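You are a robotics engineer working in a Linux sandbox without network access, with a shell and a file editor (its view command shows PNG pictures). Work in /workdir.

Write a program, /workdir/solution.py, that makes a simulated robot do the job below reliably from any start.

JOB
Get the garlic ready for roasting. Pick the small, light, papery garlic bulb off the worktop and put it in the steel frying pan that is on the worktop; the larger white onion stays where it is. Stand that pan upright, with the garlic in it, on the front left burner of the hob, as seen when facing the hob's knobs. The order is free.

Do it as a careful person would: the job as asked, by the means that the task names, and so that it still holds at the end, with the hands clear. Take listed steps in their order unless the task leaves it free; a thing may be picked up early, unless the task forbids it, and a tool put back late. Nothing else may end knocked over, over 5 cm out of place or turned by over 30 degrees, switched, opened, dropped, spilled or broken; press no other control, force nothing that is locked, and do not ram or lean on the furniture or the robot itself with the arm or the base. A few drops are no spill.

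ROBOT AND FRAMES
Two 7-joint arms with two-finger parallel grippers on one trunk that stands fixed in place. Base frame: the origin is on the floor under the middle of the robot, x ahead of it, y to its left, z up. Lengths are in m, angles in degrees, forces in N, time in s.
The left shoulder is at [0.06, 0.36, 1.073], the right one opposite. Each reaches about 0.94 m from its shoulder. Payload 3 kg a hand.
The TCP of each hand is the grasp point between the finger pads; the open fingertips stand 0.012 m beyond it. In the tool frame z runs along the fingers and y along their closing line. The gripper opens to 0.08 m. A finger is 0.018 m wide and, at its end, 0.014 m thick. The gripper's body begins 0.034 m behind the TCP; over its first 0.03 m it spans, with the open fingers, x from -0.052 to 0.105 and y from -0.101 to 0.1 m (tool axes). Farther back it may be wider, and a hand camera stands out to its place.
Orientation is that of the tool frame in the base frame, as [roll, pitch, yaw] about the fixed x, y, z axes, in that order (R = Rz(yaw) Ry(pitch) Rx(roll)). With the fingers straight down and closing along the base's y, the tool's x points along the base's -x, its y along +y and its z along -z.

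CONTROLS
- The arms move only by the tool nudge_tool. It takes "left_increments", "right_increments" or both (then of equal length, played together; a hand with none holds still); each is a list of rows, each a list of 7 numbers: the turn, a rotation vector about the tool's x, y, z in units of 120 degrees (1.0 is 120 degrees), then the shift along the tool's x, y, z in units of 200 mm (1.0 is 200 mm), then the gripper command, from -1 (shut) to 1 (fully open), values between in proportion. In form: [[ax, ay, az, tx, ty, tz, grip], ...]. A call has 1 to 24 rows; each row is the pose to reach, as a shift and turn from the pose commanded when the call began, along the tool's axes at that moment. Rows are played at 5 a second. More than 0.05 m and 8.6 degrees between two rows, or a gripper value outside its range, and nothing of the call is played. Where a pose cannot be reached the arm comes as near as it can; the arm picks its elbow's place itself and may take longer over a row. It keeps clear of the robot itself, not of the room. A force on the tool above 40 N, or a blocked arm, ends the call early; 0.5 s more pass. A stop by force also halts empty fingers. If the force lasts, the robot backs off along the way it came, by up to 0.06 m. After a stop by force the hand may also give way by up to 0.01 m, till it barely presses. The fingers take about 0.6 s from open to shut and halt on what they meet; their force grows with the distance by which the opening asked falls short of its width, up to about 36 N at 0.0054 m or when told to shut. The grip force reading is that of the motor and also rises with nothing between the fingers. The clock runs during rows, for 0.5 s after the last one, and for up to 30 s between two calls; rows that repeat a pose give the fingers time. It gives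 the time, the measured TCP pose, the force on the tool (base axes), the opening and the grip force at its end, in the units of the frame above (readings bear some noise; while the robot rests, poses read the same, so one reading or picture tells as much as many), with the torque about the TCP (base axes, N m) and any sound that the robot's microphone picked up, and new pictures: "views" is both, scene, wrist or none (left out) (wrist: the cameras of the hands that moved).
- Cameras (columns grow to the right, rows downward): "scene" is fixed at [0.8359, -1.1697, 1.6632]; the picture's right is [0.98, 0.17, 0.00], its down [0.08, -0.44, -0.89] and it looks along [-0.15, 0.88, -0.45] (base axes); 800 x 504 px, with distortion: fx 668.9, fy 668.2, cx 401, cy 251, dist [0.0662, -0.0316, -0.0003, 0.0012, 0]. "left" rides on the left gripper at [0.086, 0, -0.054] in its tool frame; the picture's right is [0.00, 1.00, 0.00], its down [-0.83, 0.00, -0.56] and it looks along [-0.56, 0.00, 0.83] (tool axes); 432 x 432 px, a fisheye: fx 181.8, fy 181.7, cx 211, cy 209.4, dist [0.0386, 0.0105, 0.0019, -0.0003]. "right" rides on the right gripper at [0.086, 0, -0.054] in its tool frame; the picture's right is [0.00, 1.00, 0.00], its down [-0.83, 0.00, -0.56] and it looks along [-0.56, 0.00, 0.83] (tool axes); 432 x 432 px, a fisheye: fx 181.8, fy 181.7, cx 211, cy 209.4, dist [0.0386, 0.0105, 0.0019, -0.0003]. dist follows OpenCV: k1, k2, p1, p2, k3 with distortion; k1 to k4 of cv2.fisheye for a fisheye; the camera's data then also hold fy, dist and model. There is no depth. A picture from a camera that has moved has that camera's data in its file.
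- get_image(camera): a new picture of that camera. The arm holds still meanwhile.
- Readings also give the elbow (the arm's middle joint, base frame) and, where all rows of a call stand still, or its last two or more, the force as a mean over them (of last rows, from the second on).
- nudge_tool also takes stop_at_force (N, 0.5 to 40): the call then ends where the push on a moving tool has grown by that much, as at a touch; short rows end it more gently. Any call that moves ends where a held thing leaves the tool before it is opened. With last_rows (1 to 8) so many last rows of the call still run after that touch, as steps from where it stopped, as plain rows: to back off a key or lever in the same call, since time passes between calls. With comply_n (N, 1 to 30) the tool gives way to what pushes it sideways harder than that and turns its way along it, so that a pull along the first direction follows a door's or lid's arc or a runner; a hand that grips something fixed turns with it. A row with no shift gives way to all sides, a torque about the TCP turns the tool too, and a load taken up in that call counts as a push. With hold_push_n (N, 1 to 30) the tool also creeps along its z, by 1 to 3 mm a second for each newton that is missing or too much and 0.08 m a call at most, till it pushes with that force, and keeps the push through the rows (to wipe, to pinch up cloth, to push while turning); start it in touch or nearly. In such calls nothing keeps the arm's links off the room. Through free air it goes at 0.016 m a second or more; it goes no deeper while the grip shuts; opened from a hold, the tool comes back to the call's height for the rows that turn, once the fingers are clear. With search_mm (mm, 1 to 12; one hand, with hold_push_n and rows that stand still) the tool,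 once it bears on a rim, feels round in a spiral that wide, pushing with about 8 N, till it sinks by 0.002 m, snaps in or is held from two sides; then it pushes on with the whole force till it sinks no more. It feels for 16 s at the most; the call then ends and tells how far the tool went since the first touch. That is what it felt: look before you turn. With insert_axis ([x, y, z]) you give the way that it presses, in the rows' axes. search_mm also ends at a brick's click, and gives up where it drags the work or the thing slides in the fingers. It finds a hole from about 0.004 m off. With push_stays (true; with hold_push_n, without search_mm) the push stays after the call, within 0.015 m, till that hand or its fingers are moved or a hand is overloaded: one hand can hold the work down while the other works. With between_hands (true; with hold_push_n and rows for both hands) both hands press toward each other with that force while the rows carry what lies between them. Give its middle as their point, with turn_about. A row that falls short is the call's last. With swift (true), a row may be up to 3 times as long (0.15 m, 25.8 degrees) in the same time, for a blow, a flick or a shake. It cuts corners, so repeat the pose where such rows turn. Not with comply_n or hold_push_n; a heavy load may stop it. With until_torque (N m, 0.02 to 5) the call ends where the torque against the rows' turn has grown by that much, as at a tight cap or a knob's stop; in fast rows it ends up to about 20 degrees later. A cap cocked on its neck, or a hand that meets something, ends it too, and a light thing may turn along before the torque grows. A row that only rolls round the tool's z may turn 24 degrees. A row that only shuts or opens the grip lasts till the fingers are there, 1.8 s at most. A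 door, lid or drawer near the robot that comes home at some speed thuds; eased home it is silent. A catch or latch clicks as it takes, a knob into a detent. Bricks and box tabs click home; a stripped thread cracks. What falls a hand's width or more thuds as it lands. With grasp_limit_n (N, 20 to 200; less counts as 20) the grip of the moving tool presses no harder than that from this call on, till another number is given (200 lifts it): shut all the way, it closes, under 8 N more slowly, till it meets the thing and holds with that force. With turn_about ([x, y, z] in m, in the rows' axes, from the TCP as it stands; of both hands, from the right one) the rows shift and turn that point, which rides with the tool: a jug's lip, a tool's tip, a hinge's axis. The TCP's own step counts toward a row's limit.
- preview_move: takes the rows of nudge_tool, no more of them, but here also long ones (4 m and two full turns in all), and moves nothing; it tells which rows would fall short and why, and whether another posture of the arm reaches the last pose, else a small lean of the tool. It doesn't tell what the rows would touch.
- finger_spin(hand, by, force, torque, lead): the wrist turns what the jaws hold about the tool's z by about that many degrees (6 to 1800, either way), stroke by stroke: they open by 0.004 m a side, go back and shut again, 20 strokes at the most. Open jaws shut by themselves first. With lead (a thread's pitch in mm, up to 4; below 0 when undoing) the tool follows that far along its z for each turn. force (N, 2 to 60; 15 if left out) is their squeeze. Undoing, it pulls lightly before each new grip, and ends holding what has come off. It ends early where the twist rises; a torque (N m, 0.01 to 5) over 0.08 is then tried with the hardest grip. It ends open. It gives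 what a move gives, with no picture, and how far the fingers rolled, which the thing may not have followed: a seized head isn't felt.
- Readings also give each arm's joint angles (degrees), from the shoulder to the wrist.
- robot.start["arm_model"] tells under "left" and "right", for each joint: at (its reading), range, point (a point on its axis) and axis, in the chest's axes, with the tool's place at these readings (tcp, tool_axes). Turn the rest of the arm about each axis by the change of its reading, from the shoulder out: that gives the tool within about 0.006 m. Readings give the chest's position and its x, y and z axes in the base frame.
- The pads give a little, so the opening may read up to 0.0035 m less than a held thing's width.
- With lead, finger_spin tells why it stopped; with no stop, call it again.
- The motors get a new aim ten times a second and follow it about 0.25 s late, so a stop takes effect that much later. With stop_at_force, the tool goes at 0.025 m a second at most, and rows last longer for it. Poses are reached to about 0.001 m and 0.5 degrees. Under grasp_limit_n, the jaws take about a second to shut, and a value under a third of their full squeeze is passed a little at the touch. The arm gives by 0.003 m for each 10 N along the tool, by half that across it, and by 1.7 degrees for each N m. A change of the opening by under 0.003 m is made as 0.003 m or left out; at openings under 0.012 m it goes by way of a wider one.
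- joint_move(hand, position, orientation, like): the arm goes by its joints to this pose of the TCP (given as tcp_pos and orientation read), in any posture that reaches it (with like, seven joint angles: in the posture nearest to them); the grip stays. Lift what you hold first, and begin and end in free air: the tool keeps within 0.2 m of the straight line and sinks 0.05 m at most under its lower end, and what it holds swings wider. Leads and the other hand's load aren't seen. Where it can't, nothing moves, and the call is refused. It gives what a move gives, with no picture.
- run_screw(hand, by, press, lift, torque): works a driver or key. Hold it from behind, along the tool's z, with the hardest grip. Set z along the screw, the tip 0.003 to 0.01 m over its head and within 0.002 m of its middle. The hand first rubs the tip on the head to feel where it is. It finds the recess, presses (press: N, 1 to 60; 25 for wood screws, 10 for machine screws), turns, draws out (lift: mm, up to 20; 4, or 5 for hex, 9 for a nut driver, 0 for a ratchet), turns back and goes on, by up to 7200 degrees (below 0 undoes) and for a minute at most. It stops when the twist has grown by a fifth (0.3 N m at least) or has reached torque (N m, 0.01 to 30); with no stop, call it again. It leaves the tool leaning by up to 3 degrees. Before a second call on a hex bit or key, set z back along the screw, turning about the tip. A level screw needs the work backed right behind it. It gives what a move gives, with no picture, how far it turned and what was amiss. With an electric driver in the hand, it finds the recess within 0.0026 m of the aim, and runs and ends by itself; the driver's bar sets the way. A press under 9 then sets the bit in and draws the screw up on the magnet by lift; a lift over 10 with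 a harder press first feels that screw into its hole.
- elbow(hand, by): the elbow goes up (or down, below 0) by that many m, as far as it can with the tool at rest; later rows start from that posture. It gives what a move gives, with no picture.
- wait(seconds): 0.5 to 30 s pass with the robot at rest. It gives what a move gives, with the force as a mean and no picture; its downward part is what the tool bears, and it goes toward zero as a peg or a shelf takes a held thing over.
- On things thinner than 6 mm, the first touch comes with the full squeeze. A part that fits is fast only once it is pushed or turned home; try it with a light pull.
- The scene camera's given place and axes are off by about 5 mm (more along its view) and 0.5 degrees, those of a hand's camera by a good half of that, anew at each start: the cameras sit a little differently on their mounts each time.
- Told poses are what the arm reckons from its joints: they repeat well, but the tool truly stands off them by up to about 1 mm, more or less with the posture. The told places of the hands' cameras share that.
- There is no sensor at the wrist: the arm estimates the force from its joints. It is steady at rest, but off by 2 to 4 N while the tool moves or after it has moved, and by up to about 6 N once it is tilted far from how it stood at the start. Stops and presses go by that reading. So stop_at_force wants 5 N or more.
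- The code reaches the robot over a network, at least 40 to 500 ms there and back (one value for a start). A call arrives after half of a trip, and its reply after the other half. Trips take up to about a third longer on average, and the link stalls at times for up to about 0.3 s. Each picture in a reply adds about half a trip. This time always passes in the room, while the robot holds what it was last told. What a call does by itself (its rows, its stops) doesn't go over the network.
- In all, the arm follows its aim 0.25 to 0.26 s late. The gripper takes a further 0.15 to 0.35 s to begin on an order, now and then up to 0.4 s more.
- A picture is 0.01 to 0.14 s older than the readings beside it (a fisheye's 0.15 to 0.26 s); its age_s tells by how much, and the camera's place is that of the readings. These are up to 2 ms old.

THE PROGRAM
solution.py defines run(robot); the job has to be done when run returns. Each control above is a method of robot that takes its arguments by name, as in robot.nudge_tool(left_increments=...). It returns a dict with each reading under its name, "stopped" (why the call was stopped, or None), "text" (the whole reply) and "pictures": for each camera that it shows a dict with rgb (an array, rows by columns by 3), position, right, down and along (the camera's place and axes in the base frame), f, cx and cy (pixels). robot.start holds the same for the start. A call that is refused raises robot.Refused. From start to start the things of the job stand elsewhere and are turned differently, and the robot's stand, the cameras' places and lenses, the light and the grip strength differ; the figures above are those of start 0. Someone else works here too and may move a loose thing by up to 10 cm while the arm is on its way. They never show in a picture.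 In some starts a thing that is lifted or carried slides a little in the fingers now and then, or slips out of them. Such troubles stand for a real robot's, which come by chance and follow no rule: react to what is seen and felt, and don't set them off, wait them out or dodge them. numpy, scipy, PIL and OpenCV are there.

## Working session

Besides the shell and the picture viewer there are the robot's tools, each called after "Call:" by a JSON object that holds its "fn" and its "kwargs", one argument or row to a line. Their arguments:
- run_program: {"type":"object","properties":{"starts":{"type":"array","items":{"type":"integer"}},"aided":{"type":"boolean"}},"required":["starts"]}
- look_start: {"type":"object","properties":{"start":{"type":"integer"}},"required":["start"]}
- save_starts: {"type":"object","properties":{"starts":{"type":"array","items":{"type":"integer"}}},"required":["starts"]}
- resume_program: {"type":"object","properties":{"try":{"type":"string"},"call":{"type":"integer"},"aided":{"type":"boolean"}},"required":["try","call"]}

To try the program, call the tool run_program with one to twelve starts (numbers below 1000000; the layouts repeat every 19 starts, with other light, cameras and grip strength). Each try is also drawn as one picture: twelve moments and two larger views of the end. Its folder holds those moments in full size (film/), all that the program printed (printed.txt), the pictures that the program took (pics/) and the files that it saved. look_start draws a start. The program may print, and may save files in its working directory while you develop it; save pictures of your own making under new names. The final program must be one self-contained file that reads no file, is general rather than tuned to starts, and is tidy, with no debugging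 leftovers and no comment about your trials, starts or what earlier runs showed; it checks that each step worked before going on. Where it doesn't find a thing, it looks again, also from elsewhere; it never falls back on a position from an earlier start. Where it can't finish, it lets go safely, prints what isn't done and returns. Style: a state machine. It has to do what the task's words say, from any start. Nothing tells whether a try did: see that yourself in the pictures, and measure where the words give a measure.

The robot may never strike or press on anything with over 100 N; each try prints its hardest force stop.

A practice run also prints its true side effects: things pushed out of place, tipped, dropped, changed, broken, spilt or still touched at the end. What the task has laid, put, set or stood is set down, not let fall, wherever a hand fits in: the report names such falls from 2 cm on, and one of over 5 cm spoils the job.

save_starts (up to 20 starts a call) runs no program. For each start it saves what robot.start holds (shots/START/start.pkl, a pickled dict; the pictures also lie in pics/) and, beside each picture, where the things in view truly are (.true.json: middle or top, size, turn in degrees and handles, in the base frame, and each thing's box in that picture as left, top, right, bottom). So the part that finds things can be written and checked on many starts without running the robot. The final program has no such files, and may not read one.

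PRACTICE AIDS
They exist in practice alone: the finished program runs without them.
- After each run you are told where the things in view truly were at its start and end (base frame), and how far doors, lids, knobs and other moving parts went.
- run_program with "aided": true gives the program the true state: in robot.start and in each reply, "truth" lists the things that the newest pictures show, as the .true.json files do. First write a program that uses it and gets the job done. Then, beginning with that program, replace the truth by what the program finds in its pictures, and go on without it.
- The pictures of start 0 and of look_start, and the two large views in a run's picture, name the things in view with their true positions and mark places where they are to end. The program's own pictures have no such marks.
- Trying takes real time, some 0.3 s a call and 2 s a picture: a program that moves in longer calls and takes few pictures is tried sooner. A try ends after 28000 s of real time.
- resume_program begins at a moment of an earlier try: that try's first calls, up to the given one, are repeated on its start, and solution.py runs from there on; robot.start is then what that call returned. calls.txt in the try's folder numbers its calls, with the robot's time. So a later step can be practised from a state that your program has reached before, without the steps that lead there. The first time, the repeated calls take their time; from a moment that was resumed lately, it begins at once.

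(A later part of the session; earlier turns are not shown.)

```bash
cd /workdir; sed -n 420,860p solution.py
```

```text
    """By how much a very close view misplaces a pan of known pose; None if it is not there."""
    seen, share = fit_rim([view], lambda v: shifted(pan, v), [0.01] * 3, CLOSE_WINDOWS)
    error = origin(seen) - origin(pan)
    return error if share > 0.6 and np.linalg.norm(error) < 0.018 else None


def refind_held_pan(view, tool, grip):
    """The pose of the pan in the hand, which may have slid or swung since the grip was known."""
    in_tool = np.linalg.inv(grip)
    handle = in_tool[:3, :3] @ unit(np.diff(handle_points([0.11, 0.135]), axis=0)[0])

    def place(v):
        return tool @ pose([v[0], 0, v[1]], turn(Y, v[2]) @ turn(handle, v[3])) @ in_tool

    pan, share = fit_rim([view], place, [0.004, 0.002, 10, 10], CLOSE_WINDOWS)
    return pan if share > 0.6 else None


@dataclass
class Ball:
    """A round, light thing in one view."""
    eye: np.ndarray
    ray: np.ndarray
    spread: float  # its radius for each m of distance
    pinkness: float
    quality: float

    def at_height(self, height):
        return self.eye + self.ray * (height - self.eye[2]) / self.ray[2]

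    def radius_at(self, point):
        return self.spread * np.linalg.norm(point - self.eye)


def spokes_across(rays, count):
    """Unit vectors all round each ray."""
    first = unit(np.cross(rays, Y + 0.01 * X))
    second = np.cross(rays, first)
    circle = ring(1, 0, count)
    return circle[:, :1] * first[..., None, :] + circle[:, 1:2] * second[..., None, :]


def fit_ball(view, middle, radius):
    """Fit a ball's outline near a guess; None if there is no light, even, round thing."""
    for window in (0.5 * radius, 0.3 * radius):
        distance = np.linalg.norm(middle - view.eye)
        spokes = spokes_across(unit(middle - view.eye), 40)
        edges, _ = outward_edges(view, view.light, middle + radius * spokes, spokes, window, 0.15)
        if len(edges) < 18:
            return None
        basis = spokes[[0, 10]]

        def misfit(v):
            ray = unit(middle + v[:2] @ basis - view.eye)
            return distance * np.linalg.norm(np.cross(edges, ray), axis=1) - v[2]

        fit = least_squares(misfit, [0, 0, radius], loss="cauchy", f_scale=0.06 * radius,
                            x_scale=0.01)
        middle, radius = middle + fit.x[:2] @ basis, fit.x[2]
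    inside = middle + radius * np.concatenate([k * spokes for k in (0.2, 0.45, 0.7)])
    light = view.sample(view.light, inside)
    quality = np.sum(abs(fit.fun) < 0.13 * radius) / len(spokes)
    if quality < 0.45 or np.isfinite(light).mean() < 0.6:
        return None
    dim, usual, bright = np.nanpercentile(light, [10, 50, 90])
    if usual < -0.9 or bright - dim > 0.45:
        return None
    pinkness = np.nanmedian(view.sample(view.pink - 0.3 * view.yellow, inside))
    return Ball(view.eye, unit(middle - view.eye), radius / distance, pinkness, quality)


def find_balls(view):
    """All round, light things of about the garlic's or the onion's size in a view."""
    balls = []
    for radius, height in ((GARLIC_RADIUS, WORKTOP + GARLIC_MIDDLE),
                           (GARLIC_RADIUS, GRATE_TOP + GARLIC_MIDDLE),
                           (ONION_RADIUS, WORKTOP + ONION_MIDDLE)):
        grid = plane_grid(SEARCH_AREA, 0.005, height)
        light = view.sample(view.light, grid) > -0.9
        middles = grid[light]
        spokes = radius * spokes_across(unit(middles - view.eye), 12)
        inner, outer = (view.sample(view.light, middles[:, None] + k * spokes) for k in (0.65, 1.3))
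        score = np.zeros(light.shape)
        score[light] = np.nan_to_num(np.tanh((inner - outer) / 0.4)).mean(axis=1)
        for index in peaks(ndimage.gaussian_filter(score, 0.7), 7, 0.35, 14):
            balls.append(fit_ball(view, grid[index], radius))
    distinct = []
    for ball in sorted(filter(None, balls), key=lambda b: -b.quality):
        if all(np.linalg.norm(ball.ray - other.ray) > other.spread for other in distinct):
            distinct.append(ball)
    return distinct


# ------------------------------------------------------------------------- the worktop

@dataclass
class Scene:
    """What is known of the worktop: poses of hob and pan, middles of garlic and onion."""
    hob: np.ndarray = None
    pan: np.ndarray = None
    garlic: np.ndarray = None
    onion: np.ndarray = None

    def in_pan(self, point):
        if self.pan is None or point is None:
            return False
        x, y, z = coordinates(self.pan, point)
        return np.hypot(x, y) < BASE_RADIUS + 0.01 and 0 < z < RIM_HEIGHT

    def without_pan(self):
        """What stays behind when the pan is lifted."""
        return replace(self, pan=None, garlic=None if self.in_pan(self.garlic) else self.garlic)

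    def pan_on_burner(self):
        return (level_distance(origin(self.pan), origin(self.hob)) < 0.02
                and abs(self.pan[2, 3] - GRATE_TOP) < 0.01 and is_level(self.pan))

    def resting_place(self, ball, middle):
        """Where a ball's middle is, given that it lies in the pan, on the hob or on the worktop."""
        if self.pan is not None:
            place = ball.at_height(self.pan[2, 3] + FLOOR_HEIGHT + middle)
            if self.in_pan(place):
                return place
        place = ball.at_height(HOB_PLATE + middle)
        return place if within(self.hob, PLATE_OUTLINE, place) else ball.at_height(WORKTOP + middle)

    def best_match(self, balls, radius, middle, pinkness):
        """The place of the ball that is most like a vegetable; None if none is much like it."""
        knobs = transform(self.hob, KNOBS)
        best, best_score = None, 0.75
        for ball in balls:
            place = self.resting_place(ball, middle)
            score = (ball.quality - 0.1 * np.linalg.norm(place - ball.eye)
                     - 2 * max(abs(np.log(ball.radius_at(place) / radius)) - 0.1, 0)
                     - 10 * max(abs(ball.pinkness - pinkness) - 0.02, 0))
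            if (score > best_score and within(self.hob, OPEN_WORKTOP, place)
                    and level_distance(knobs, place).min() > KNOB_RADIUS + 0.01):
                best, best_score = place, score
        return best

    def find_vegetables(self, views):
        """Look for both. An onion that is out of sight is taken to be where it was last seen."""
        balls = [ball for view in views for ball in find_balls(view)]
        self.garlic = self.best_match(balls, GARLIC_RADIUS, GARLIC_MIDDLE, GARLIC_PINKNESS)
        onion = self.best_match(balls, ONION_RADIUS, ONION_MIDDLE, ONION_PINKNESS)
        if onion is not None:
            self.onion = onion

    def height(self, points, margin):
        """The top of what stands under each point; things count as wider by the margin."""
        tops = [np.full(points.shape[:-1], WORKTOP),
                KNOB_TOP * within(self.hob, PLATE_OUTLINE, points, margin),
                GRATE_TOP * within(self.hob, GRATE_OUTLINE, points, margin)]
        for place, radius, middle in ((self.garlic, GARLIC_RADIUS, GARLIC_MIDDLE),
                                      (self.onion, ONION_RADIUS, ONION_MIDDLE)):
            if place is not None:
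                dome = 1 - (level_distance(points, place) / (radius + margin)) ** 2
                tops.append((place[2] + middle * np.sqrt(abs(dome))) * (dome > 0))
        if self.pan is not None:
            x, y, z = coordinates(self.pan, points)
            out, base = np.hypot(x, y), points[..., 2] - z
            bowl = np.interp(out, [BASE_RADIUS, RIM_RADIUS], [FLOOR_HEIGHT, RIM_HEIGHT])
            handle = np.interp(x, *HANDLE_LINE.T) + HANDLE_RADIUS
            tops.append((base + bowl) * (out < RIM_RADIUS + margin))
            tops.append((base + handle) * within(self.pan, HANDLE_OUTLINE, points, margin))
        return np.max(tops, axis=0)

    def headroom(self, tools, shape, margin=0.01):
        """For each pose of a tool: how far its shape stays above everything."""
        points = transform(tools, shape)
        return np.min(points[..., 2] - self.height(points, margin), axis=-1)

    def overreach(self, tools, shape):
        """For each pose of a tool: how far its shape reaches into the worktop's back strip."""
        x, y, _ = coordinates(self.hob, transform(tools, shape))
        return np.max(np.maximum(x - BACK_STRIP, 0) * (y > PLATE_OUTLINE[3]), axis=-1)


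# -------------------------------------------------------------------------------- arms

class Setback(Exception):
    """A step has not worked."""


def gripper_shape(opening):
    """Points on the undersides of the fingers, the body and the camera, in the tool's frame."""
    fingers = [[x, side * (opening / 2 + y), z] for side in (-1, 1) for x in (-0.009, 0.009)
               for y, z in ((0, 0.012), (0.014, 0.012), (0.02, -0.005), (0.028, -0.02))]
    body = plane_grid((-0.033, 0.034, -0.1, 0.101), 0.0166, -0.034)
    camera = plane_grid((-0.052, 0.106, -0.035, 0.036), 0.0174, -0.034)
    return np.vstack([fingers, body.reshape(-1, 3), camera.reshape(-1, 3)])


def backed_off(tool, distance):
    """The tool's pose, drawn back along its fingers."""
    return tool @ pose(-np.multiply.outer(distance, Z))


def lean_of(frame):
    """The rotation vector, in degrees, that takes the vertical to a frame's z axis."""
    axis = np.cross(Z, axis_of(frame, 2)) * np.sign(frame[2, 2])
    sine = np.linalg.norm(axis) + 1e-12
    return axis * np.degrees(np.arcsin(sine)) / sine


def blend(start, goal, about=0.0):
    """Poses on the straight way between two. Of the turns about the vertical that lead there,
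    the one nearest to the given angle is taken."""
    leans = lean_of(start), lean_of(goal)
    first, last = (turn(lean, -1) @ frame[:3, :3] for lean, frame in zip(leans, (start, goal)))
    yaw = about + wrap(bearing(last[:, 0]) - bearing(first[:, 0]) - about)
    way = origin(goal) - origin(start)
    parts = np.linspace(0, 1, 2 + int(max(np.linalg.norm(way) / 0.015, abs(yaw) / 5)))
    lean = turn(np.linspace(*leans, len(parts)), 1)
    return pose(origin(start) + parts[:, None] * way, lean @ turn(Z, parts * yaw) @ first)


def progress(poses, pace):
    """How many rows it takes to get to each pose, at a pace in m and degrees a row."""
    turns = Rotation.from_matrix(poses[:, :3, :3])
    rows = np.maximum(np.linalg.norm(np.diff(origin(poses), axis=0), axis=1) / pace[0],
                      np.degrees((turns[:-1].inv() * turns[1:]).magnitude()) / pace[1])
    return np.concatenate([[0], np.cumsum(rows + 1e-6)])


def poses_at(poses, marks, wanted):
    """Interpolate between poses that lie at the given marks."""
    wanted = np.clip(wanted, marks[0], marks[-1])
    places = np.stack([np.interp(wanted, marks, values) for values in origin(poses).T], -1)
    return pose(places, Slerp(marks, Rotation.from_matrix(poses[:, :3, :3]))(wanted).as_matrix())


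class Arm:
    """One arm with its gripper and camera."""

    def __init__(self, robot, side):
        self.robot, self.side = robot, side
        self.sign = 1 if side == "left" else -1
        self.shoulder = robot.start["chest position"] + SHOULDER * [1, self.sign, 1]
        self._read(robot.start)
        self.opening = self.width

    def _read(self, reply):
        angles = reply[f"{self.side}_orientation"]
        self.tool = pose(reply[f"{self.side}_tcp_pos"],
                         Rotation.from_euler("xyz", angles, degrees=True).as_matrix())
        self.width = reply[f"{self.side}_width"]

    def _rows(self, poses):
        change = np.linalg.inv(self.tool) @ poses
        turns = Rotation.from_matrix(change[:, :3, :3]).as_rotvec(degrees=True)
        for before, row in zip(turns, turns[1:]):
            if np.linalg.norm(row - before) > 180:  # go on past half a turn
                row -= 360 * unit(row)
        grip = np.full((len(poses), 1), min(2 * self.opening / WIDE_OPEN - 1, 1))
        rows = np.hstack([turns / 120, origin(change) / 0.2, grip])
        return {f"{self.side}_increments": rows.tolist()}

    def _play(self, poses, **options):
        reply = self.robot.nudge_tool(**self._rows(poses), **options)
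        self._read(reply)
        return reply["stopped"]

    def _follow(self, poses, pace, **options):
        """Go through the poses, easing in and out of each call. Returns what stopped it."""
        poses = np.array([self.tool, *poses])
        marks = progress(poses, pace)
        ends = np.linspace(0, marks[-1], int(np.ceil(marks[-1] / 15)) + 1)
        for begin, end in zip(ends, ends[1:]):
            count = int((end - begin) * np.pi / 2) + 1
            eased = (1 - np.cos(np.pi * np.arange(1, count + 1) / count)) / 2
            rows = poses_at(poses, marks, begin + eased * (end - begin))
            stopped = self._play(rows, **options)
            if stopped or not self.is_at(rows[-1]):
                return stopped or f"the {self.side} hand fell short"
        return None

    def move(self, poses, pace, **options):
        stopped = self._follow(poses, pace, **options)
        if stopped and not self.is_at(poses[-1]):
            raise Setback(stopped)

    def lower(self, depth, force):
        """Go down slowly till something pushes back, by this depth at the most."""
        self._follow([shifted(self.tool, -depth * Z)], CREEPING, stop_at_force=force)

    def set_fingers(self, opening, **options):
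        self.opening = opening
        self._play(np.array([self.tool] * 3), **options)

    def look(self):
        picture = self.robot.get_image(camera=self.side)["pictures"][self.side]
        return View(picture, self.tool, self.width)

    def is_at(self, tool):
        return progress(np.array([self.tool, tool]), (0.006, 3))[-1] < 1

    def holds(self, widths):
        return self.opening == 0 and widths[0] < self.width < widths[1]

    def posture(self, tools):
        """With the elbow up: the distance from shoulder to wrist, and the last joint's angle
        from the middle of its range."""
        along = axis_of(tools, 2)
        out = origin(tools) - WRIST_BACK * along - self.shoulder
        across = unit(out - np.sum(out * along, -1, keepdims=True) * along)
        twist = np.degrees(np.arctan2(-np.sum(across * axis_of(tools, 1), -1),
                                      -np.sum(across * axis_of(tools, 0), -1)))
        return np.linalg.norm(out - WRIST_ASIDE * across, axis=-1), wrap(twist + 45 * self.sign)

    def slack(self, tools):
        """How easily each pose is reached: 1 with ease, 0 barely, below 0 not at all."""
        stretch, twist = self.posture(tools)
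        return np.minimum(np.minimum((MOST_STRETCH - stretch) / 0.04,
                                     (MOST_TWIST - abs(twist)) / 20), 1)

    def line(self, start, goal):
        """Tool poses on the straight way, turning the way that the last joint allows."""
        tools = np.array([start, goal])
        twists, bearings = self.posture(tools)[1], bearing(origin(tools) - self.shoulder)
        return blend(start, goal, twists[1] - twists[0] + bearings[1] - bearings[0])

    def can_follow(self, poses):
        """Whether the robot itself thinks that the arm gets through these poses."""
        poses = np.array(poses)
        marks = progress(poses, BRISK)
        samples = poses_at(poses, marks, np.linspace(0, marks[-1], 25)[1:])
        reply = self.robot.preview_move(**self._rows(samples))
        return f"{self.side} hand would fall short" not in reply


# ---------------------------------------------------------------------------- planning

@dataclass
class Plan:
    """Which arm takes a thing, its tool's pose in the thing's frame, and where it is to go."""
    arm: Arm
    grip: np.ndarray
    goal: np.ndarray = None


def garlic_load():
    """The shut gripper with the garlic, in the tool's frame."""
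    rings = [ring(GARLIC_RADIUS * np.cos(a), GARLIC_RADIUS * np.sin(a), 10) for a in (0, 0.7, 1.3)]
    return np.vstack([gripper_shape(2 * GARLIC_RADIUS), *rings])


def pan_shape():
    """Points on the underside of the pan, in its frame."""
    return np.vstack([ring(BASE_RADIUS / 2, 0, 8), ring(BASE_RADIUS, 0, 24),
                      ring((BASE_RADIUS + RIM_RADIUS) / 2, RIM_HEIGHT / 3, 30),
                      ring(RIM_RADIUS, RIM_HEIGHT - 0.004, 36),
                      handle_points(np.linspace(0.11, 0.26, 12)) - HANDLE_RADIUS * Z])


def pan_load(grip):
    """The shut gripper with the pan, in the tool's frame."""
    return np.vstack([gripper_shape(2 * HANDLE_RADIUS),
                      transform(np.linalg.inv(grip), pan_shape())])


def braced_grip(roll, rise):
    """The tool's pose in the pan's frame, rolled round the root of the handle and drawn back."""
    along = turn(Y, -HANDLE_SLOPE) @ X
    rotation = turn(along, roll) @ turn(Y, GRIP_LEAN) @ FINGERS_DOWN
    return backed_off(pose(handle_points(GRIP_RADIUS), rotation), rise)


def route(scene, tools, shape, headroom):
    """Bend a line of tool poses forward and upward, so that a shape passes clear of everything."""
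    apart = abs(np.subtract.outer(*[np.arange(len(tools))] * 2))

    def ramped(need):
        return np.max(need - 0.012 * np.maximum(apart - 1, 0), axis=1).clip(0)[:, None]

    tools = shifted(tools, -ramped(scene.overreach(tools, shape)) * axis_of(scene.hob, 0))
    return shifted(tools, ramped(headroom - scene.headroom(tools, shape, 0.02)) * Z)


def pan_route(scene, grip, goal):
    """The tool's way with the pan, from just above where it is to just above its goal."""
    return route(scene.without_pan(), blend(scene.pan, goal) @ grip, pan_load(grip), PAN_HEADROOM)


def awkwardness(scene, arm, tools, opening, hover):
    """A cost for bringing the open hand to each pose from its hover; infinite if it cannot be."""
    way = backed_off(tools[:, None], hover * np.array([0, 0.15, 0.4, 1]))
    shape = gripper_shape(opening)
    slack = arm.slack(way).min(axis=1)
    free, roomy = (scene.headroom(way, shape, margin).min(axis=1) > 0.004
                   for margin in (0.006, 0.02))
    cost = 1 - slack + ~roomy + 50 * scene.overreach(tools, shape)
    return np.where(free & (slack > 0), cost, np.inf)


def reaches(scene, arm, point, opening, hover):
    """Tool poses with the fingers round a point, each with its cost, the best first."""
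    leans, yaws = (a.ravel() for a in np.meshgrid(np.arange(-35, 36, 5), np.arange(0, 360, 15)))
    tools = pose(point + GARLIC_GRIP * Z,
                 turn(Z, bearing(point - arm.shoulder) + yaws) @ turn(Y, leans) @ FINGERS_DOWN)
    costs = (awkwardness(replace(scene, garlic=None), arm, tools, opening, hover) + abs(leans) / 25
             + abs(arm.posture(tools)[1] - arm.posture(arm.tool)[1]) / 240)
    return [(costs[i], tools[i]) for i in np.argsort(costs) if np.isfinite(costs[i])]


def garlic_takes(scene, arm, point):
    return reaches(scene, arm, point, WIDE_OPEN, GARLIC_HOVER)


def lays_in_pan(scene, arm):
    """Tool poses that lay the garlic in the middle of the pan, or a little nearer to the arm."""
    middle = origin(scene.pan) + (FLOOR_HEIGHT + GARLIC_MIDDLE) * Z
    nearer = heading(bearing(arm.shoulder - middle))
    lays = [(cost + 40 * off, tool) for off in (0, 0.012, 0.024) for cost, tool in
            reaches(scene, arm, middle + off * nearer, GARLIC_RELEASE, RIM_HEIGHT)]
    return sorted(lays, key=lambda lay: lay[0])


def lays_for_other(scene, arm, other):
    """Tool poses that lay the garlic on the worktop, where the other arm can take it on."""
    if lays_in_pan(scene, other):
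        spots = plane_grid((-0.12, 0, 0.18, 0.8), 0.04, WORKTOP + GARLIC_MIDDLE).reshape(-1, 3)
        for spot in sorted(transform(scene.hob, spots), key=lambda s: max(
                level_distance(s, arm.shoulder), level_distance(s, other.shoulder))):
            surroundings = spot + np.vstack([ring(radius, 0, 12) for radius in (0.02, 0.05)])
            if replace(scene, garlic=None).height(surroundings, 0.01).max() == WORKTOP:
                lays = reaches(scene, arm, spot, GARLIC_RELEASE, RIM_HEIGHT)
                if lays and garlic_takes(scene, other, spot):
                    return lays
    return []


def garlic_carries(scene, arm, other):
    """Ways for the arm that holds the garlic, each with the pose in which it lays it down."""
    def lays():
        yield from lays_in_pan(scene, arm)[:8]
        yield from lays_for_other(scene, arm, other)[:4]

    for _, lay in lays():
        way = route(scene, arm.line(arm.tool, shifted(lay, RIM_HEIGHT * Z)), garlic_load(),
                    GARLIC_HEADROOM)
```

```bash
cd /workdir; sed -n 860,1270p solution.py
```

```text
                    GARLIC_HEADROOM)
        if arm.slack(way).min() > 0:
            yield way, lay


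def garlic_plans(scene, arms):
    """Plans to take the garlic, each with the hand's way; best with an arm that reaches the pan."""
    options = []
    for arm, other in (arms, arms[::-1]):
        takes = garlic_takes(scene, arm, scene.garlic)
        lays = takes and lays_in_pan(scene, arm)
        if lays or (takes and lays_for_other(scene, arm, other)):
            onward = lays[0][0] if lays else 10
            options += [(cost + onward, arm, tool) for cost, tool in takes[:4]]
    for _, arm, tool in sorted(options, key=lambda option: option[0]):
        yield Plan(arm, shifted(tool, -scene.garlic)), [backed_off(tool, GARLIC_HOVER), tool]


def pan_moves(scene, arms, goals):
    """Plans that take the pan to one of the goals in one go, each with the hand's way."""
    rises = [0] if is_level(scene.pan) else [0, 0.003, 0.006]  # a tilted pan's handle may lie low
    shapes = np.array(list(product(range(-40, 41, 10), rises)))
    grips = np.array([braced_grip(*shape) for shape in shapes])

    def costs_at(arm, pan):
        return awkwardness(scene.without_pan(), arm, pan @ grips, HANDLE_RELEASE, PAN_HOVER)

    options = []
    for arm in arms:
        taking = costs_at(arm, scene.pan) + abs(shapes) @ [1 / 20, 200]
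        for rank, goal in enumerate(goals if np.isfinite(taking).any() else []):
            costs = taking + costs_at(arm, goal) + rank / 2
            for cost, grip in zip(costs[np.isfinite(costs)], grips[np.isfinite(costs)]):
                way = [*backed_off(scene.pan @ grip, [PAN_HOVER, 0]),
                       *pan_route(scene, grip, goal), goal @ grip]
                slack = arm.slack(np.array(way)).min()
                if slack > 0:
                    options.append((cost - slack, Plan(arm, grip, goal), way))
    return [option[1:] for option in sorted(options, key=lambda option: option[0])]


def moves_to_burner(scene, arms):
    """On the burner the handle lies along a bar of the grate, which bears the pan best."""
    goals = [scene.hob @ pose(GRATE_TOP * Z, turn(Z, yaw)) for yaw in (180, -90, 90)]
    return pan_moves(scene, arms, goals)


def is_good_stop(scene, arms, stop):
    """Whether the pan stands free at a pose on the worktop, and can go to the burner from there."""
    rest = scene.without_pan()
    return (within(scene.hob, OPEN_WORKTOP, origin(stop), -0.06)
            and rest.headroom(stop, pan_shape(), 0.02) > -0.001
            and rest.overreach(stop, pan_shape()) == 0
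            and bool(moves_to_burner(replace(rest, pan=stop), arms)))


def pan_plans(scene, arms):
    """Plans for the pan: straight to the burner, else to a stop on the worktop on the way there."""
    yield from moves_to_burner(scene, arms)[:6]
    for left, forward, yaw in product(np.arange(0.25, 0.56, 0.06), (0.05, 0.11),
                                      (180, -140, 140, 90)):
        stop = scene.hob @ pose([-forward, left, WORKTOP], turn(Z, yaw))
        if progress(np.array([scene.pan, stop]), (0.05, 20))[-1] > 1:
            moves = pan_moves(scene, arms, [stop])
            if moves and is_good_stop(scene, arms, stop):
                yield from moves[:2]


def pan_pulls(scene, arms):
    """Plans that slide the pan along the worktop, with shut fingers inside its wall, to where
    its handle can be taken. It turns least when the handle trails."""
    if not is_level(scene.pan) or scene.pan[2, 3] > HOB_PLATE:
        return
    for angle, distance in product((180, 150, -150, 120, -120, 90, -90), (0.06, 0.1)):
        along = scene.pan[:3, :3] @ heading(angle)
        halfway, stop = (shifted(scene.pan, part * distance * along) for part in (0.5, 1))
        if (scene.without_pan().headroom(halfway, pan_shape(), 0) > -0.001
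                and is_good_stop(scene, arms, stop)):
            inside = origin(scene.pan) + HOOK_RADIUS * along + HOOK_HEIGHT * Z
            options = [(cost, arm, hook) for arm in arms
                       for cost, hook in reaches(scene, arm, inside, 0, PAN_HOVER)[:3]]
            for _, arm, hook in sorted(options, key=lambda option: option[0]):
                end = shifted(hook, distance * along)
                if awkwardness(replace(scene, pan=stop), arm, end[None], 0, PAN_HOVER) < np.inf:
                    plan = Plan(arm, np.linalg.inv(scene.pan) @ hook, stop)
                    yield plan, [backed_off(hook, PAN_HOVER), hook, end]


# ----------------------------------------------------------------------- state machine

class State(Enum):
    SURVEY = auto()
    APPROACH_PAN = auto()
    TAKE_PAN = auto()
    CARRY_PAN = auto()
    SET_PAN = auto()
    PULL_PAN = auto()
    APPROACH_GARLIC = auto()
    TAKE_GARLIC = auto()
    CARRY_GARLIC = auto()
    LAY_GARLIC = auto()
    PUT_BACK = auto()
    LET_GO = auto()
    FINISH = auto()
    END = auto()


class Job:
    """Each state is the method of the same name: it does one step and returns the next state.
    A step that has not worked raises Setback; the hand is then emptied for a new survey."""

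    AFTER_SETBACK = {State.PUT_BACK: State.LET_GO, State.LET_GO: State.SURVEY,
                     State.SURVEY: State.SURVEY, State.FINISH: State.END}
    MOST_SETBACKS, MOST_STEPS = 10, 100

    def __init__(self, robot):
        self.robot = robot
        self.arms = [Arm(robot, "left"), Arm(robot, "right")]
        self.scene = Scene()
        self.plan = None
        self.source = None  # the tool's pose where the thing in hand was taken
        self.camera_error = None  # in the tool's frame, as found with the pan still standing
        self.setbacks = self.steps = 0

    def run(self):
        state = State.SURVEY
        while state is not State.END:
            self.steps += 1
            if self.steps > self.MOST_STEPS and state not in self.AFTER_SETBACK:
                state = State.PUT_BACK
            try:
                state = getattr(self, state.name.lower())()
            except (Setback, self.robot.Refused, ValueError) as trouble:  # ValueError: a failed fit
                print(f"Setback in {state.name}: {trouble}")
                self.setbacks += 1
                state = self.AFTER_SETBACK.get(state, State.PUT_BACK)

    # Helpers.

    def other(self, arm):
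        return self.arms[arm is self.arms[0]]

    def travel(self, arm, goal):
        """Take an empty hand to a pose."""
        if not arm.is_at(goal):
            line = arm.line(arm.tool, goal)
            if self.scene.hob is not None:
                line = route(self.scene, line, gripper_shape(arm.width), 0.04)
            arm.move(np.concatenate([line, [goal]]), BRISK)

    def stand_at(self, arm, position):
        self.travel(arm, pose(position, turn(Y, -12) @ FINGERS_DOWN))

    def stand_back(self, arm):
        self.stand_at(arm, WAITING_PLACE * [1, arm.sign, 1])

    def adopt(self, plans):
        """Take the first plan that the robot finds it can follow, with the other arm away."""
        for plan, way in islice(plans, 16):
            arm = plan.arm
            self.stand_back(self.other(arm))
            if arm.can_follow([*arm.line(arm.tool, way[0]), *way]):
                self.plan = plan
                return True
        return False

    def choose(self):
        """The state for what is left to do. The pan goes first: empty, it has nothing to spill."""
        scene = self.scene
        if scene.pan_on_burner() and scene.in_pan(scene.garlic):
            return State.FINISH
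        if not scene.pan_on_burner():
            if self.adopt(pan_plans(scene, self.arms)):
                return State.APPROACH_PAN
            if self.adopt(pan_pulls(scene, self.arms)):
                return State.PULL_PAN
        if scene.garlic is not None and not scene.in_pan(scene.garlic) and is_level(scene.pan):
            if self.adopt(garlic_plans(scene, self.arms)):
                return State.APPROACH_GARLIC
        return State.SURVEY

    def look_from(self, places):
        """Both hands' pictures from these places. The hand that moves outward goes first."""
        moves = zip(self.arms, places)
        for arm, place in sorted(moves, key=lambda m: m[0].sign * (m[0].tool[1, 3] - m[1][1])):
            self.stand_at(arm, place)
        return [arm.look() for arm in self.arms]

    def look_into_pan(self):
        """A picture from above the pan, whose wall can hide the garlic from the side."""
        for arm in self.arms:
            for _, lay in lays_in_pan(self.scene, arm)[:1]:
                self.stand_back(self.other(arm))
                self.travel(arm, backed_off(lay, GARLIC_HOVER))
                return [arm.look()]
        return []

    def hover_over(self, thing, height):
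        """Bring the plan's hand, open, to its hover over a thing, and take a picture."""
        arm = self.plan.arm
        if arm.width < WIDE_OPEN - 0.003:
            arm.set_fingers(WIDE_OPEN)
        self.travel(arm, backed_off(thing @ self.plan.grip, height))
        return arm.look()

    def close_on(self, name, widths, squeeze):
        arm = self.plan.arm
        self.source = arm.tool
        arm.set_fingers(0, grasp_limit_n=squeeze)
        if not arm.holds(widths):
            raise Setback(f"the fingers have not got the {name}")

    def release(self, opening):
        arm = self.plan.arm
        arm.set_fingers(opening)
        arm.move([backed_off(arm.tool, 0.06)], GENTLE)

    def look_at_held_pan(self):
        """Update the pan's pose and the grip from the picture."""
        arm = self.plan.arm
        if not arm.holds(HANDLE_WIDTHS):
            raise Setback("the pan has left the fingers")
        view = arm.look()
        view.eye -= arm.tool[:3, :3] @ self.camera_error
        pan = refind_held_pan(view, arm.tool, self.plan.grip)
        if pan is None:
            raise Setback("the pan is not seen in the hand")
        self.scene.pan, self.plan.grip = pan, np.linalg.inv(pan) @ arm.tool

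    # States.

    def survey(self):
        """Look the worktop over, from one place after another, till it is clear what to do."""
        scene = self.scene
        if self.setbacks > self.MOST_SETBACKS or self.steps > self.MOST_STEPS:
            return State.FINISH
        for places in VIEWPOINTS:
            views = self.look_from(places)
            if scene.hob is None:
                scene.hob = find_hob(views)
            scene.pan = find_pan(views)
            if scene.hob is None or scene.pan is None:
                continue
            scene.find_vegetables(views)
            if scene.garlic is None:
                scene.find_vegetables(self.look_into_pan())
            if scene.garlic is not None or places is VIEWPOINTS[-1]:
                state = self.choose()
                if state is not State.SURVEY:
                    return state
        return State.FINISH

    def approach_pan(self):
        """Hover over the handle and find the pan anew from there."""
        scene, expected = self.scene, self.scene.pan
        pan = refind_pan(self.hover_over(expected, PAN_HOVER), expected)
        if pan is None:
            raise Setback("the pan is not where it was")
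        if scene.in_pan(scene.garlic):
            scene.garlic = scene.garlic + origin(pan) - origin(expected)
        scene.pan = pan
        if level_distance(origin(pan), origin(expected)) > 0.012:
            return self.choose()
        return State.TAKE_PAN

    def take_pan(self):
        """Grip the handle, check the hold in a picture, and lift."""
        scene, arm = self.scene, self.plan.arm
        grasp = scene.pan @ self.plan.grip
        arm.set_fingers(HANDLE_RELEASE)
        arm.move(backed_off(grasp, [0.05, 0]), GENTLE, stop_at_force=8)
        self.close_on("pan's handle", HANDLE_WIDTHS, FULL_SQUEEZE)
        error = sight_error(arm.look(), scene.pan)
        if error is None:
            raise Setback("the pan is not in the hand as it should be")
        self.camera_error = error @ arm.tool[:3, :3]
        scene.garlic = scene.without_pan().garlic
        arm.move([shifted(arm.tool, PAN_HEADROOM * Z)], (0.006, 1))
        return State.CARRY_PAN

    def carry_pan(self):
        """Carry the pan one stretch, after a look at how it hangs."""
        self.look_at_held_pan()
        line = pan_route(self.scene, self.plan.grip, self.plan.goal)
        marks = progress(line, GENTLE)
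        stretches = int(marks[-1] / 9) + 1
        self.plan.arm.move(line[marks <= marks[-1] / stretches], GENTLE)
        return State.CARRY_PAN if stretches > 1 else State.SET_PAN

    def set_pan(self):
        """Lower the pan till it is borne, and let go."""
        arm = self.plan.arm
        self.look_at_held_pan()
        rest = self.plan.goal @ self.plan.grip
        arm.move([shifted(rest, 0.012 * Z)], (0.006, 1))
        arm.lower(0.024, force=10)
        if abs(arm.tool[2, 3] - rest[2, 3]) > 0.01:
            raise Setback("the pan has not come to rest at the expected height")
        self.release(HANDLE_RELEASE)
        return State.SURVEY

    def pull_pan(self):
        """Slide a pan whose handle is out of reach to a better place."""
        arm, expected = self.plan.arm, self.scene.pan
        pan = refind_bowl(self.hover_over(expected, PAN_HOVER), expected)
        if pan is None:
            raise Setback("the pan is not where it was")
        pull = origin(self.plan.goal) - origin(expected)
        arm.set_fingers(0)
        arm.move(backed_off(pan @ self.plan.grip, [0.05, 0]), GENTLE, stop_at_force=8)
        arm.move([shifted(arm.tool, pull + 0.012 * unit(pull))], GENTLE, stop_at_force=15)
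        self.release(0)
        return State.SURVEY

    def approach_garlic(self):
        """Hover over the garlic and find it anew from there."""
        scene, expected = self.scene, self.scene.garlic
        scene.find_vegetables([self.hover_over(pose(expected), GARLIC_HOVER)])
        if scene.garlic is None:
            raise Setback("the garlic is not seen from above")
        if level_distance(scene.garlic, expected) > 0.012:
            return self.choose()
        return State.TAKE_GARLIC

    def take_garlic(self):
        """Go down in two steps, with a last look between them, and grip lightly."""
        scene, arm, expected = self.scene, self.plan.arm, self.scene.garlic
        arm.move([backed_off(shifted(self.plan.grip, expected), 0.045)], GENTLE, stop_at_force=8)
        scene.find_vegetables([arm.look()])
        if scene.garlic is None or level_distance(scene.garlic, expected) > 0.012:
            raise Setback("the garlic is not below the fingers")
        grasp = shifted(self.plan.grip, scene.garlic)
        arm.move(backed_off(grasp, [0.035, 0]), GENTLE, stop_at_force=8)
        self.close_on("garlic", GARLIC_WIDTHS, GARLIC_SQUEEZE)
        scene.garlic = None
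        return State.CARRY_GARLIC

    def carry_garlic(self):
        """Bring the garlic over its next place. If that is the pan, see that it is still there."""
        scene, arm, other = self.scene, self.plan.arm, self.other(self.plan.arm)
        for way, lay in garlic_carries(scene, arm, other):
            if arm.can_follow([arm.tool, *way, lay]):
                break
        else:
            raise Setback("there is no way to lay the garlic down")
        arm.move(way, GENTLE)
        self.plan.goal = lay
        if not scene.in_pan(origin(lay)):
            return State.LAY_GARLIC
        view, expected = arm.look(), scene.pan
        pan = refind_bowl(view, expected)
        if pan is None:
            pan = find_pan([view, other.look()])
        if pan is None:
            raise Setback("the pan is not where it was")
        scene.pan = pan
        if level_distance(origin(pan), origin(expected)) > 0.015:
            return State.CARRY_GARLIC
        return State.LAY_GARLIC

    def lay_garlic(self):
        """Lower the garlic till it touches, and let go."""
        arm, lay = self.plan.arm, self.plan.goal
        arm.move([shifted(lay, 0.012 * Z)], GENTLE, stop_at_force=8)
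        arm.lower(0.015, force=6)
        if not arm.holds(GARLIC_WIDTHS):
            raise Setback("the garlic has left the fingers")
        self.release(GARLIC_RELEASE)
        return State.SURVEY

    def put_back(self):
        """Bring what the hand still holds back over the place where it was taken."""
        arm = self.plan.arm
        if arm.holds(HANDLE_WIDTHS):
            scene, load = self.scene.without_pan(), pan_load(self.plan.grip)
        elif arm.holds(GARLIC_WIDTHS):
            scene, load = self.scene, garlic_load()
        else:
            return State.LET_GO
        if level_distance(origin(arm.tool), origin(self.source)) > 0.01:
            arm.move(route(scene, arm.line(arm.tool, self.source), load, PAN_HEADROOM), GENTLE)
        return State.LET_GO

    def let_go(self):
        """Set down what the hand still holds, and draw the hand away."""
        arm = self.plan.arm
        if arm.holds(HANDLE_WIDTHS) or arm.holds(GARLIC_WIDTHS):
            arm.lower(arm.tool[2, 3] - WORKTOP, force=10)
        self.release(max(arm.width + 0.02, HANDLE_RELEASE))
        return State.SURVEY

    def finish(self):
        """Tell what the last survey showed, and take the hands away."""
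        scene = self.scene
        garlic_done = scene.in_pan(scene.garlic)
        pan_done = scene.hob is not None and scene.pan is not None and scene.pan_on_burner()
        if not garlic_done:
            print("Not done: the garlic is not seen in the pan.")
        if not pan_done:
            print("Not done: the pan is not seen standing on the front left burner.")
        if garlic_done and pan_done:
            print("Done: the pan stands on the front left burner with the garlic in it.")
        for arm in self.arms:
            self.stand_back(arm)
        return State.END


def run(robot):
    Job(robot).run()
```

```bash
cd /workdir/dev; cat show.sh; ./show.sh 11 | tail -60
```

```text
#!/bin/bash
# compact view of a run's debug log
f=$(ls -d /workdir/runs/*_start$1 | tail -1)/debug.txt
if [ "$2" = all ]; then cut -c1-230 $f; else awk '!/^    #/ || /stopped|preview \[.[r]/' $f | grep -v "^[A-Z_]*$" | sed 's/hob \[[^]]*\] //' | cut -c1-${2:-200}; fi
      TRUE garlic [0.744, 0.252, 0.959, 66.0, 0]
      TRUE ng pan [0.704, -0.003, 0.996, 180.0, 0]
   = survey pan ([0.776, -0.005, 0.94], 180, 0.0) garlic [0.742, 0.251, 0.959] onion [0.786, 0.447, 0.97]
   = approach_pan pan ([0.779, -0.004, 0.94], 180, 0.0) garlic [0.742, 0.251, 0.959] onion [0.786, 0.447, 0.97]
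      TRUE ng pan [0.703, -0.005, 1.01, 180.0, 6]
   = take_pan pan ([0.779, -0.004, 0.94], 180, 0.0) garlic [0.742, 0.251, 0.959] onion [0.786, 0.447, 0.97]
      TRUE ng pan [0.72, -0.117, 1.08, -180.0, 2]
   = carry_pan pan ([0.771, -0.005, 0.946], 180, 9.1) garlic [0.742, 0.251, 0.959] onion [0.786, 0.447, 0.97]
      TRUE ng pan [0.743, -0.258, 1.067, 179.0, 4]
   = carry_pan pan ([0.793, -0.115, 1.019], -179, 6.3) garlic [0.742, 0.251, 0.959] onion [0.786, 0.447, 0.97]
      TRUE ng pan [0.743, -0.258, 1.055, 180.0, 4]
    #21 r 19 t 37.7 [0.696, -0.2561, 1.0467] [-178.9, -16.9, -0.7] F [-0.8, -0.5, -0.6] M [0.15, 0.5, 0.13] w 0.015 q7 -164.4 stopped in row 13 (right hand): the force on the tool changed by as much a
      EXTRA [('stopped in row 13 (right hand)', "the force on the tool changed by as much as was asked; the commanded pose now lies on the row's line, as far along as the tool got")]
      TRUE ng pan [0.743, -0.257, 1.045, 180.0, 5]
      TRUE ng pan [0.743, -0.257, 1.045, 179.0, 4]
      TRUE ng pan [0.747, -0.256, 1.045, 180.0, 0]
   = set_pan pan ([0.821, -0.257, 1.015], 180, 0.4) garlic [0.742, 0.251, 0.959] onion [0.786, 0.447, 0.97]
   = survey pan ([0.817, -0.255, 0.99], 180, 0.0) garlic [0.741, 0.25, 0.959] onion [0.786, 0.447, 0.97]
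   = approach_garlic pan ([0.817, -0.255, 0.99], 180, 0.0) garlic [0.743, 0.251, 0.959] onion [0.788, 0.451, 0.97]
   = take_garlic pan ([0.817, -0.255, 0.99], 180, 0.0) garlic None onion [0.79, 0.454, 0.97]
      TRUE garlic [0.701, 0.005, 1.0, 46.0, 0]
   = carry_garlic pan ([0.817, -0.255, 0.99], 180, 0.0) garlic None onion [0.79, 0.454, 0.97]
      TRUE garlic [0.702, 0.003, 0.97, 51.0, 0]
    #40 l 12 t 78.5 [0.7017, 0.0035, 0.9631] [-180.0, 0.1, 165.8] F [0.1, -0.1, 1.0] M [-0.03, -0.02, -0.07] w 0.0448 q7 19.6 stopped in row 12 (left hand): the force on the tool changed by as much as
      EXTRA [('stopped in row 12 (left hand)', "the force on the tool changed by as much as was asked; the commanded pose now lies on the row's line, as far along as the tool got")]
      TRUE garlic [0.702, 0.003, 0.959, 51.0, 0]
   = lay_garlic pan ([0.817, -0.255, 0.99], 180, 0.0) garlic None onion [0.79, 0.454, 0.97]
   = survey pan ([0.817, -0.255, 0.99], 180, 0.0) garlic [0.698, -0.0, 0.959] onion [0.786, 0.447, 0.97]
   = approach_garlic pan ([0.817, -0.255, 0.99], 180, 0.0) garlic [0.702, 0.004, 0.959] onion [0.786, 0.447, 0.97]
   = take_garlic pan ([0.817, -0.255, 0.99], 180, 0.0) garlic None onion [0.786, 0.447, 0.97]
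      TRUE garlic [0.751, -0.111, 1.052, 61.0, 2]
      TRUE garlic [0.769, -0.152, 1.068, 65.0, 3]
      TRUE garlic [0.93, 0.048, 0.961, 67.0, 47]
   = carry_garlic pan ([0.817, -0.255, 0.99], 180, 0.0) garlic None onion [0.786, 0.447, 0.97]
Setback in CARRY_GARLIC: injected: the held thing left the tool
   = put_back pan ([0.817, -0.255, 0.99], 180, 0.0) garlic None onion [0.786, 0.447, 0.97]
   = let_go pan ([0.817, -0.255, 0.99], 180, 0.0) garlic None onion [0.786, 0.447, 0.97]
   = survey pan ([0.815, -0.253, 0.99], -180, 0.0) garlic [0.932, 0.042, 0.959] onion [0.784, 0.445, 0.97]
Not done: the garlic is not seen in the pan.
   = finish pan ([0.815, -0.253, 0.99], -180, 0.0) garlic [0.932, 0.042, 0.959] onion [0.784, 0.445, 0.97]
```

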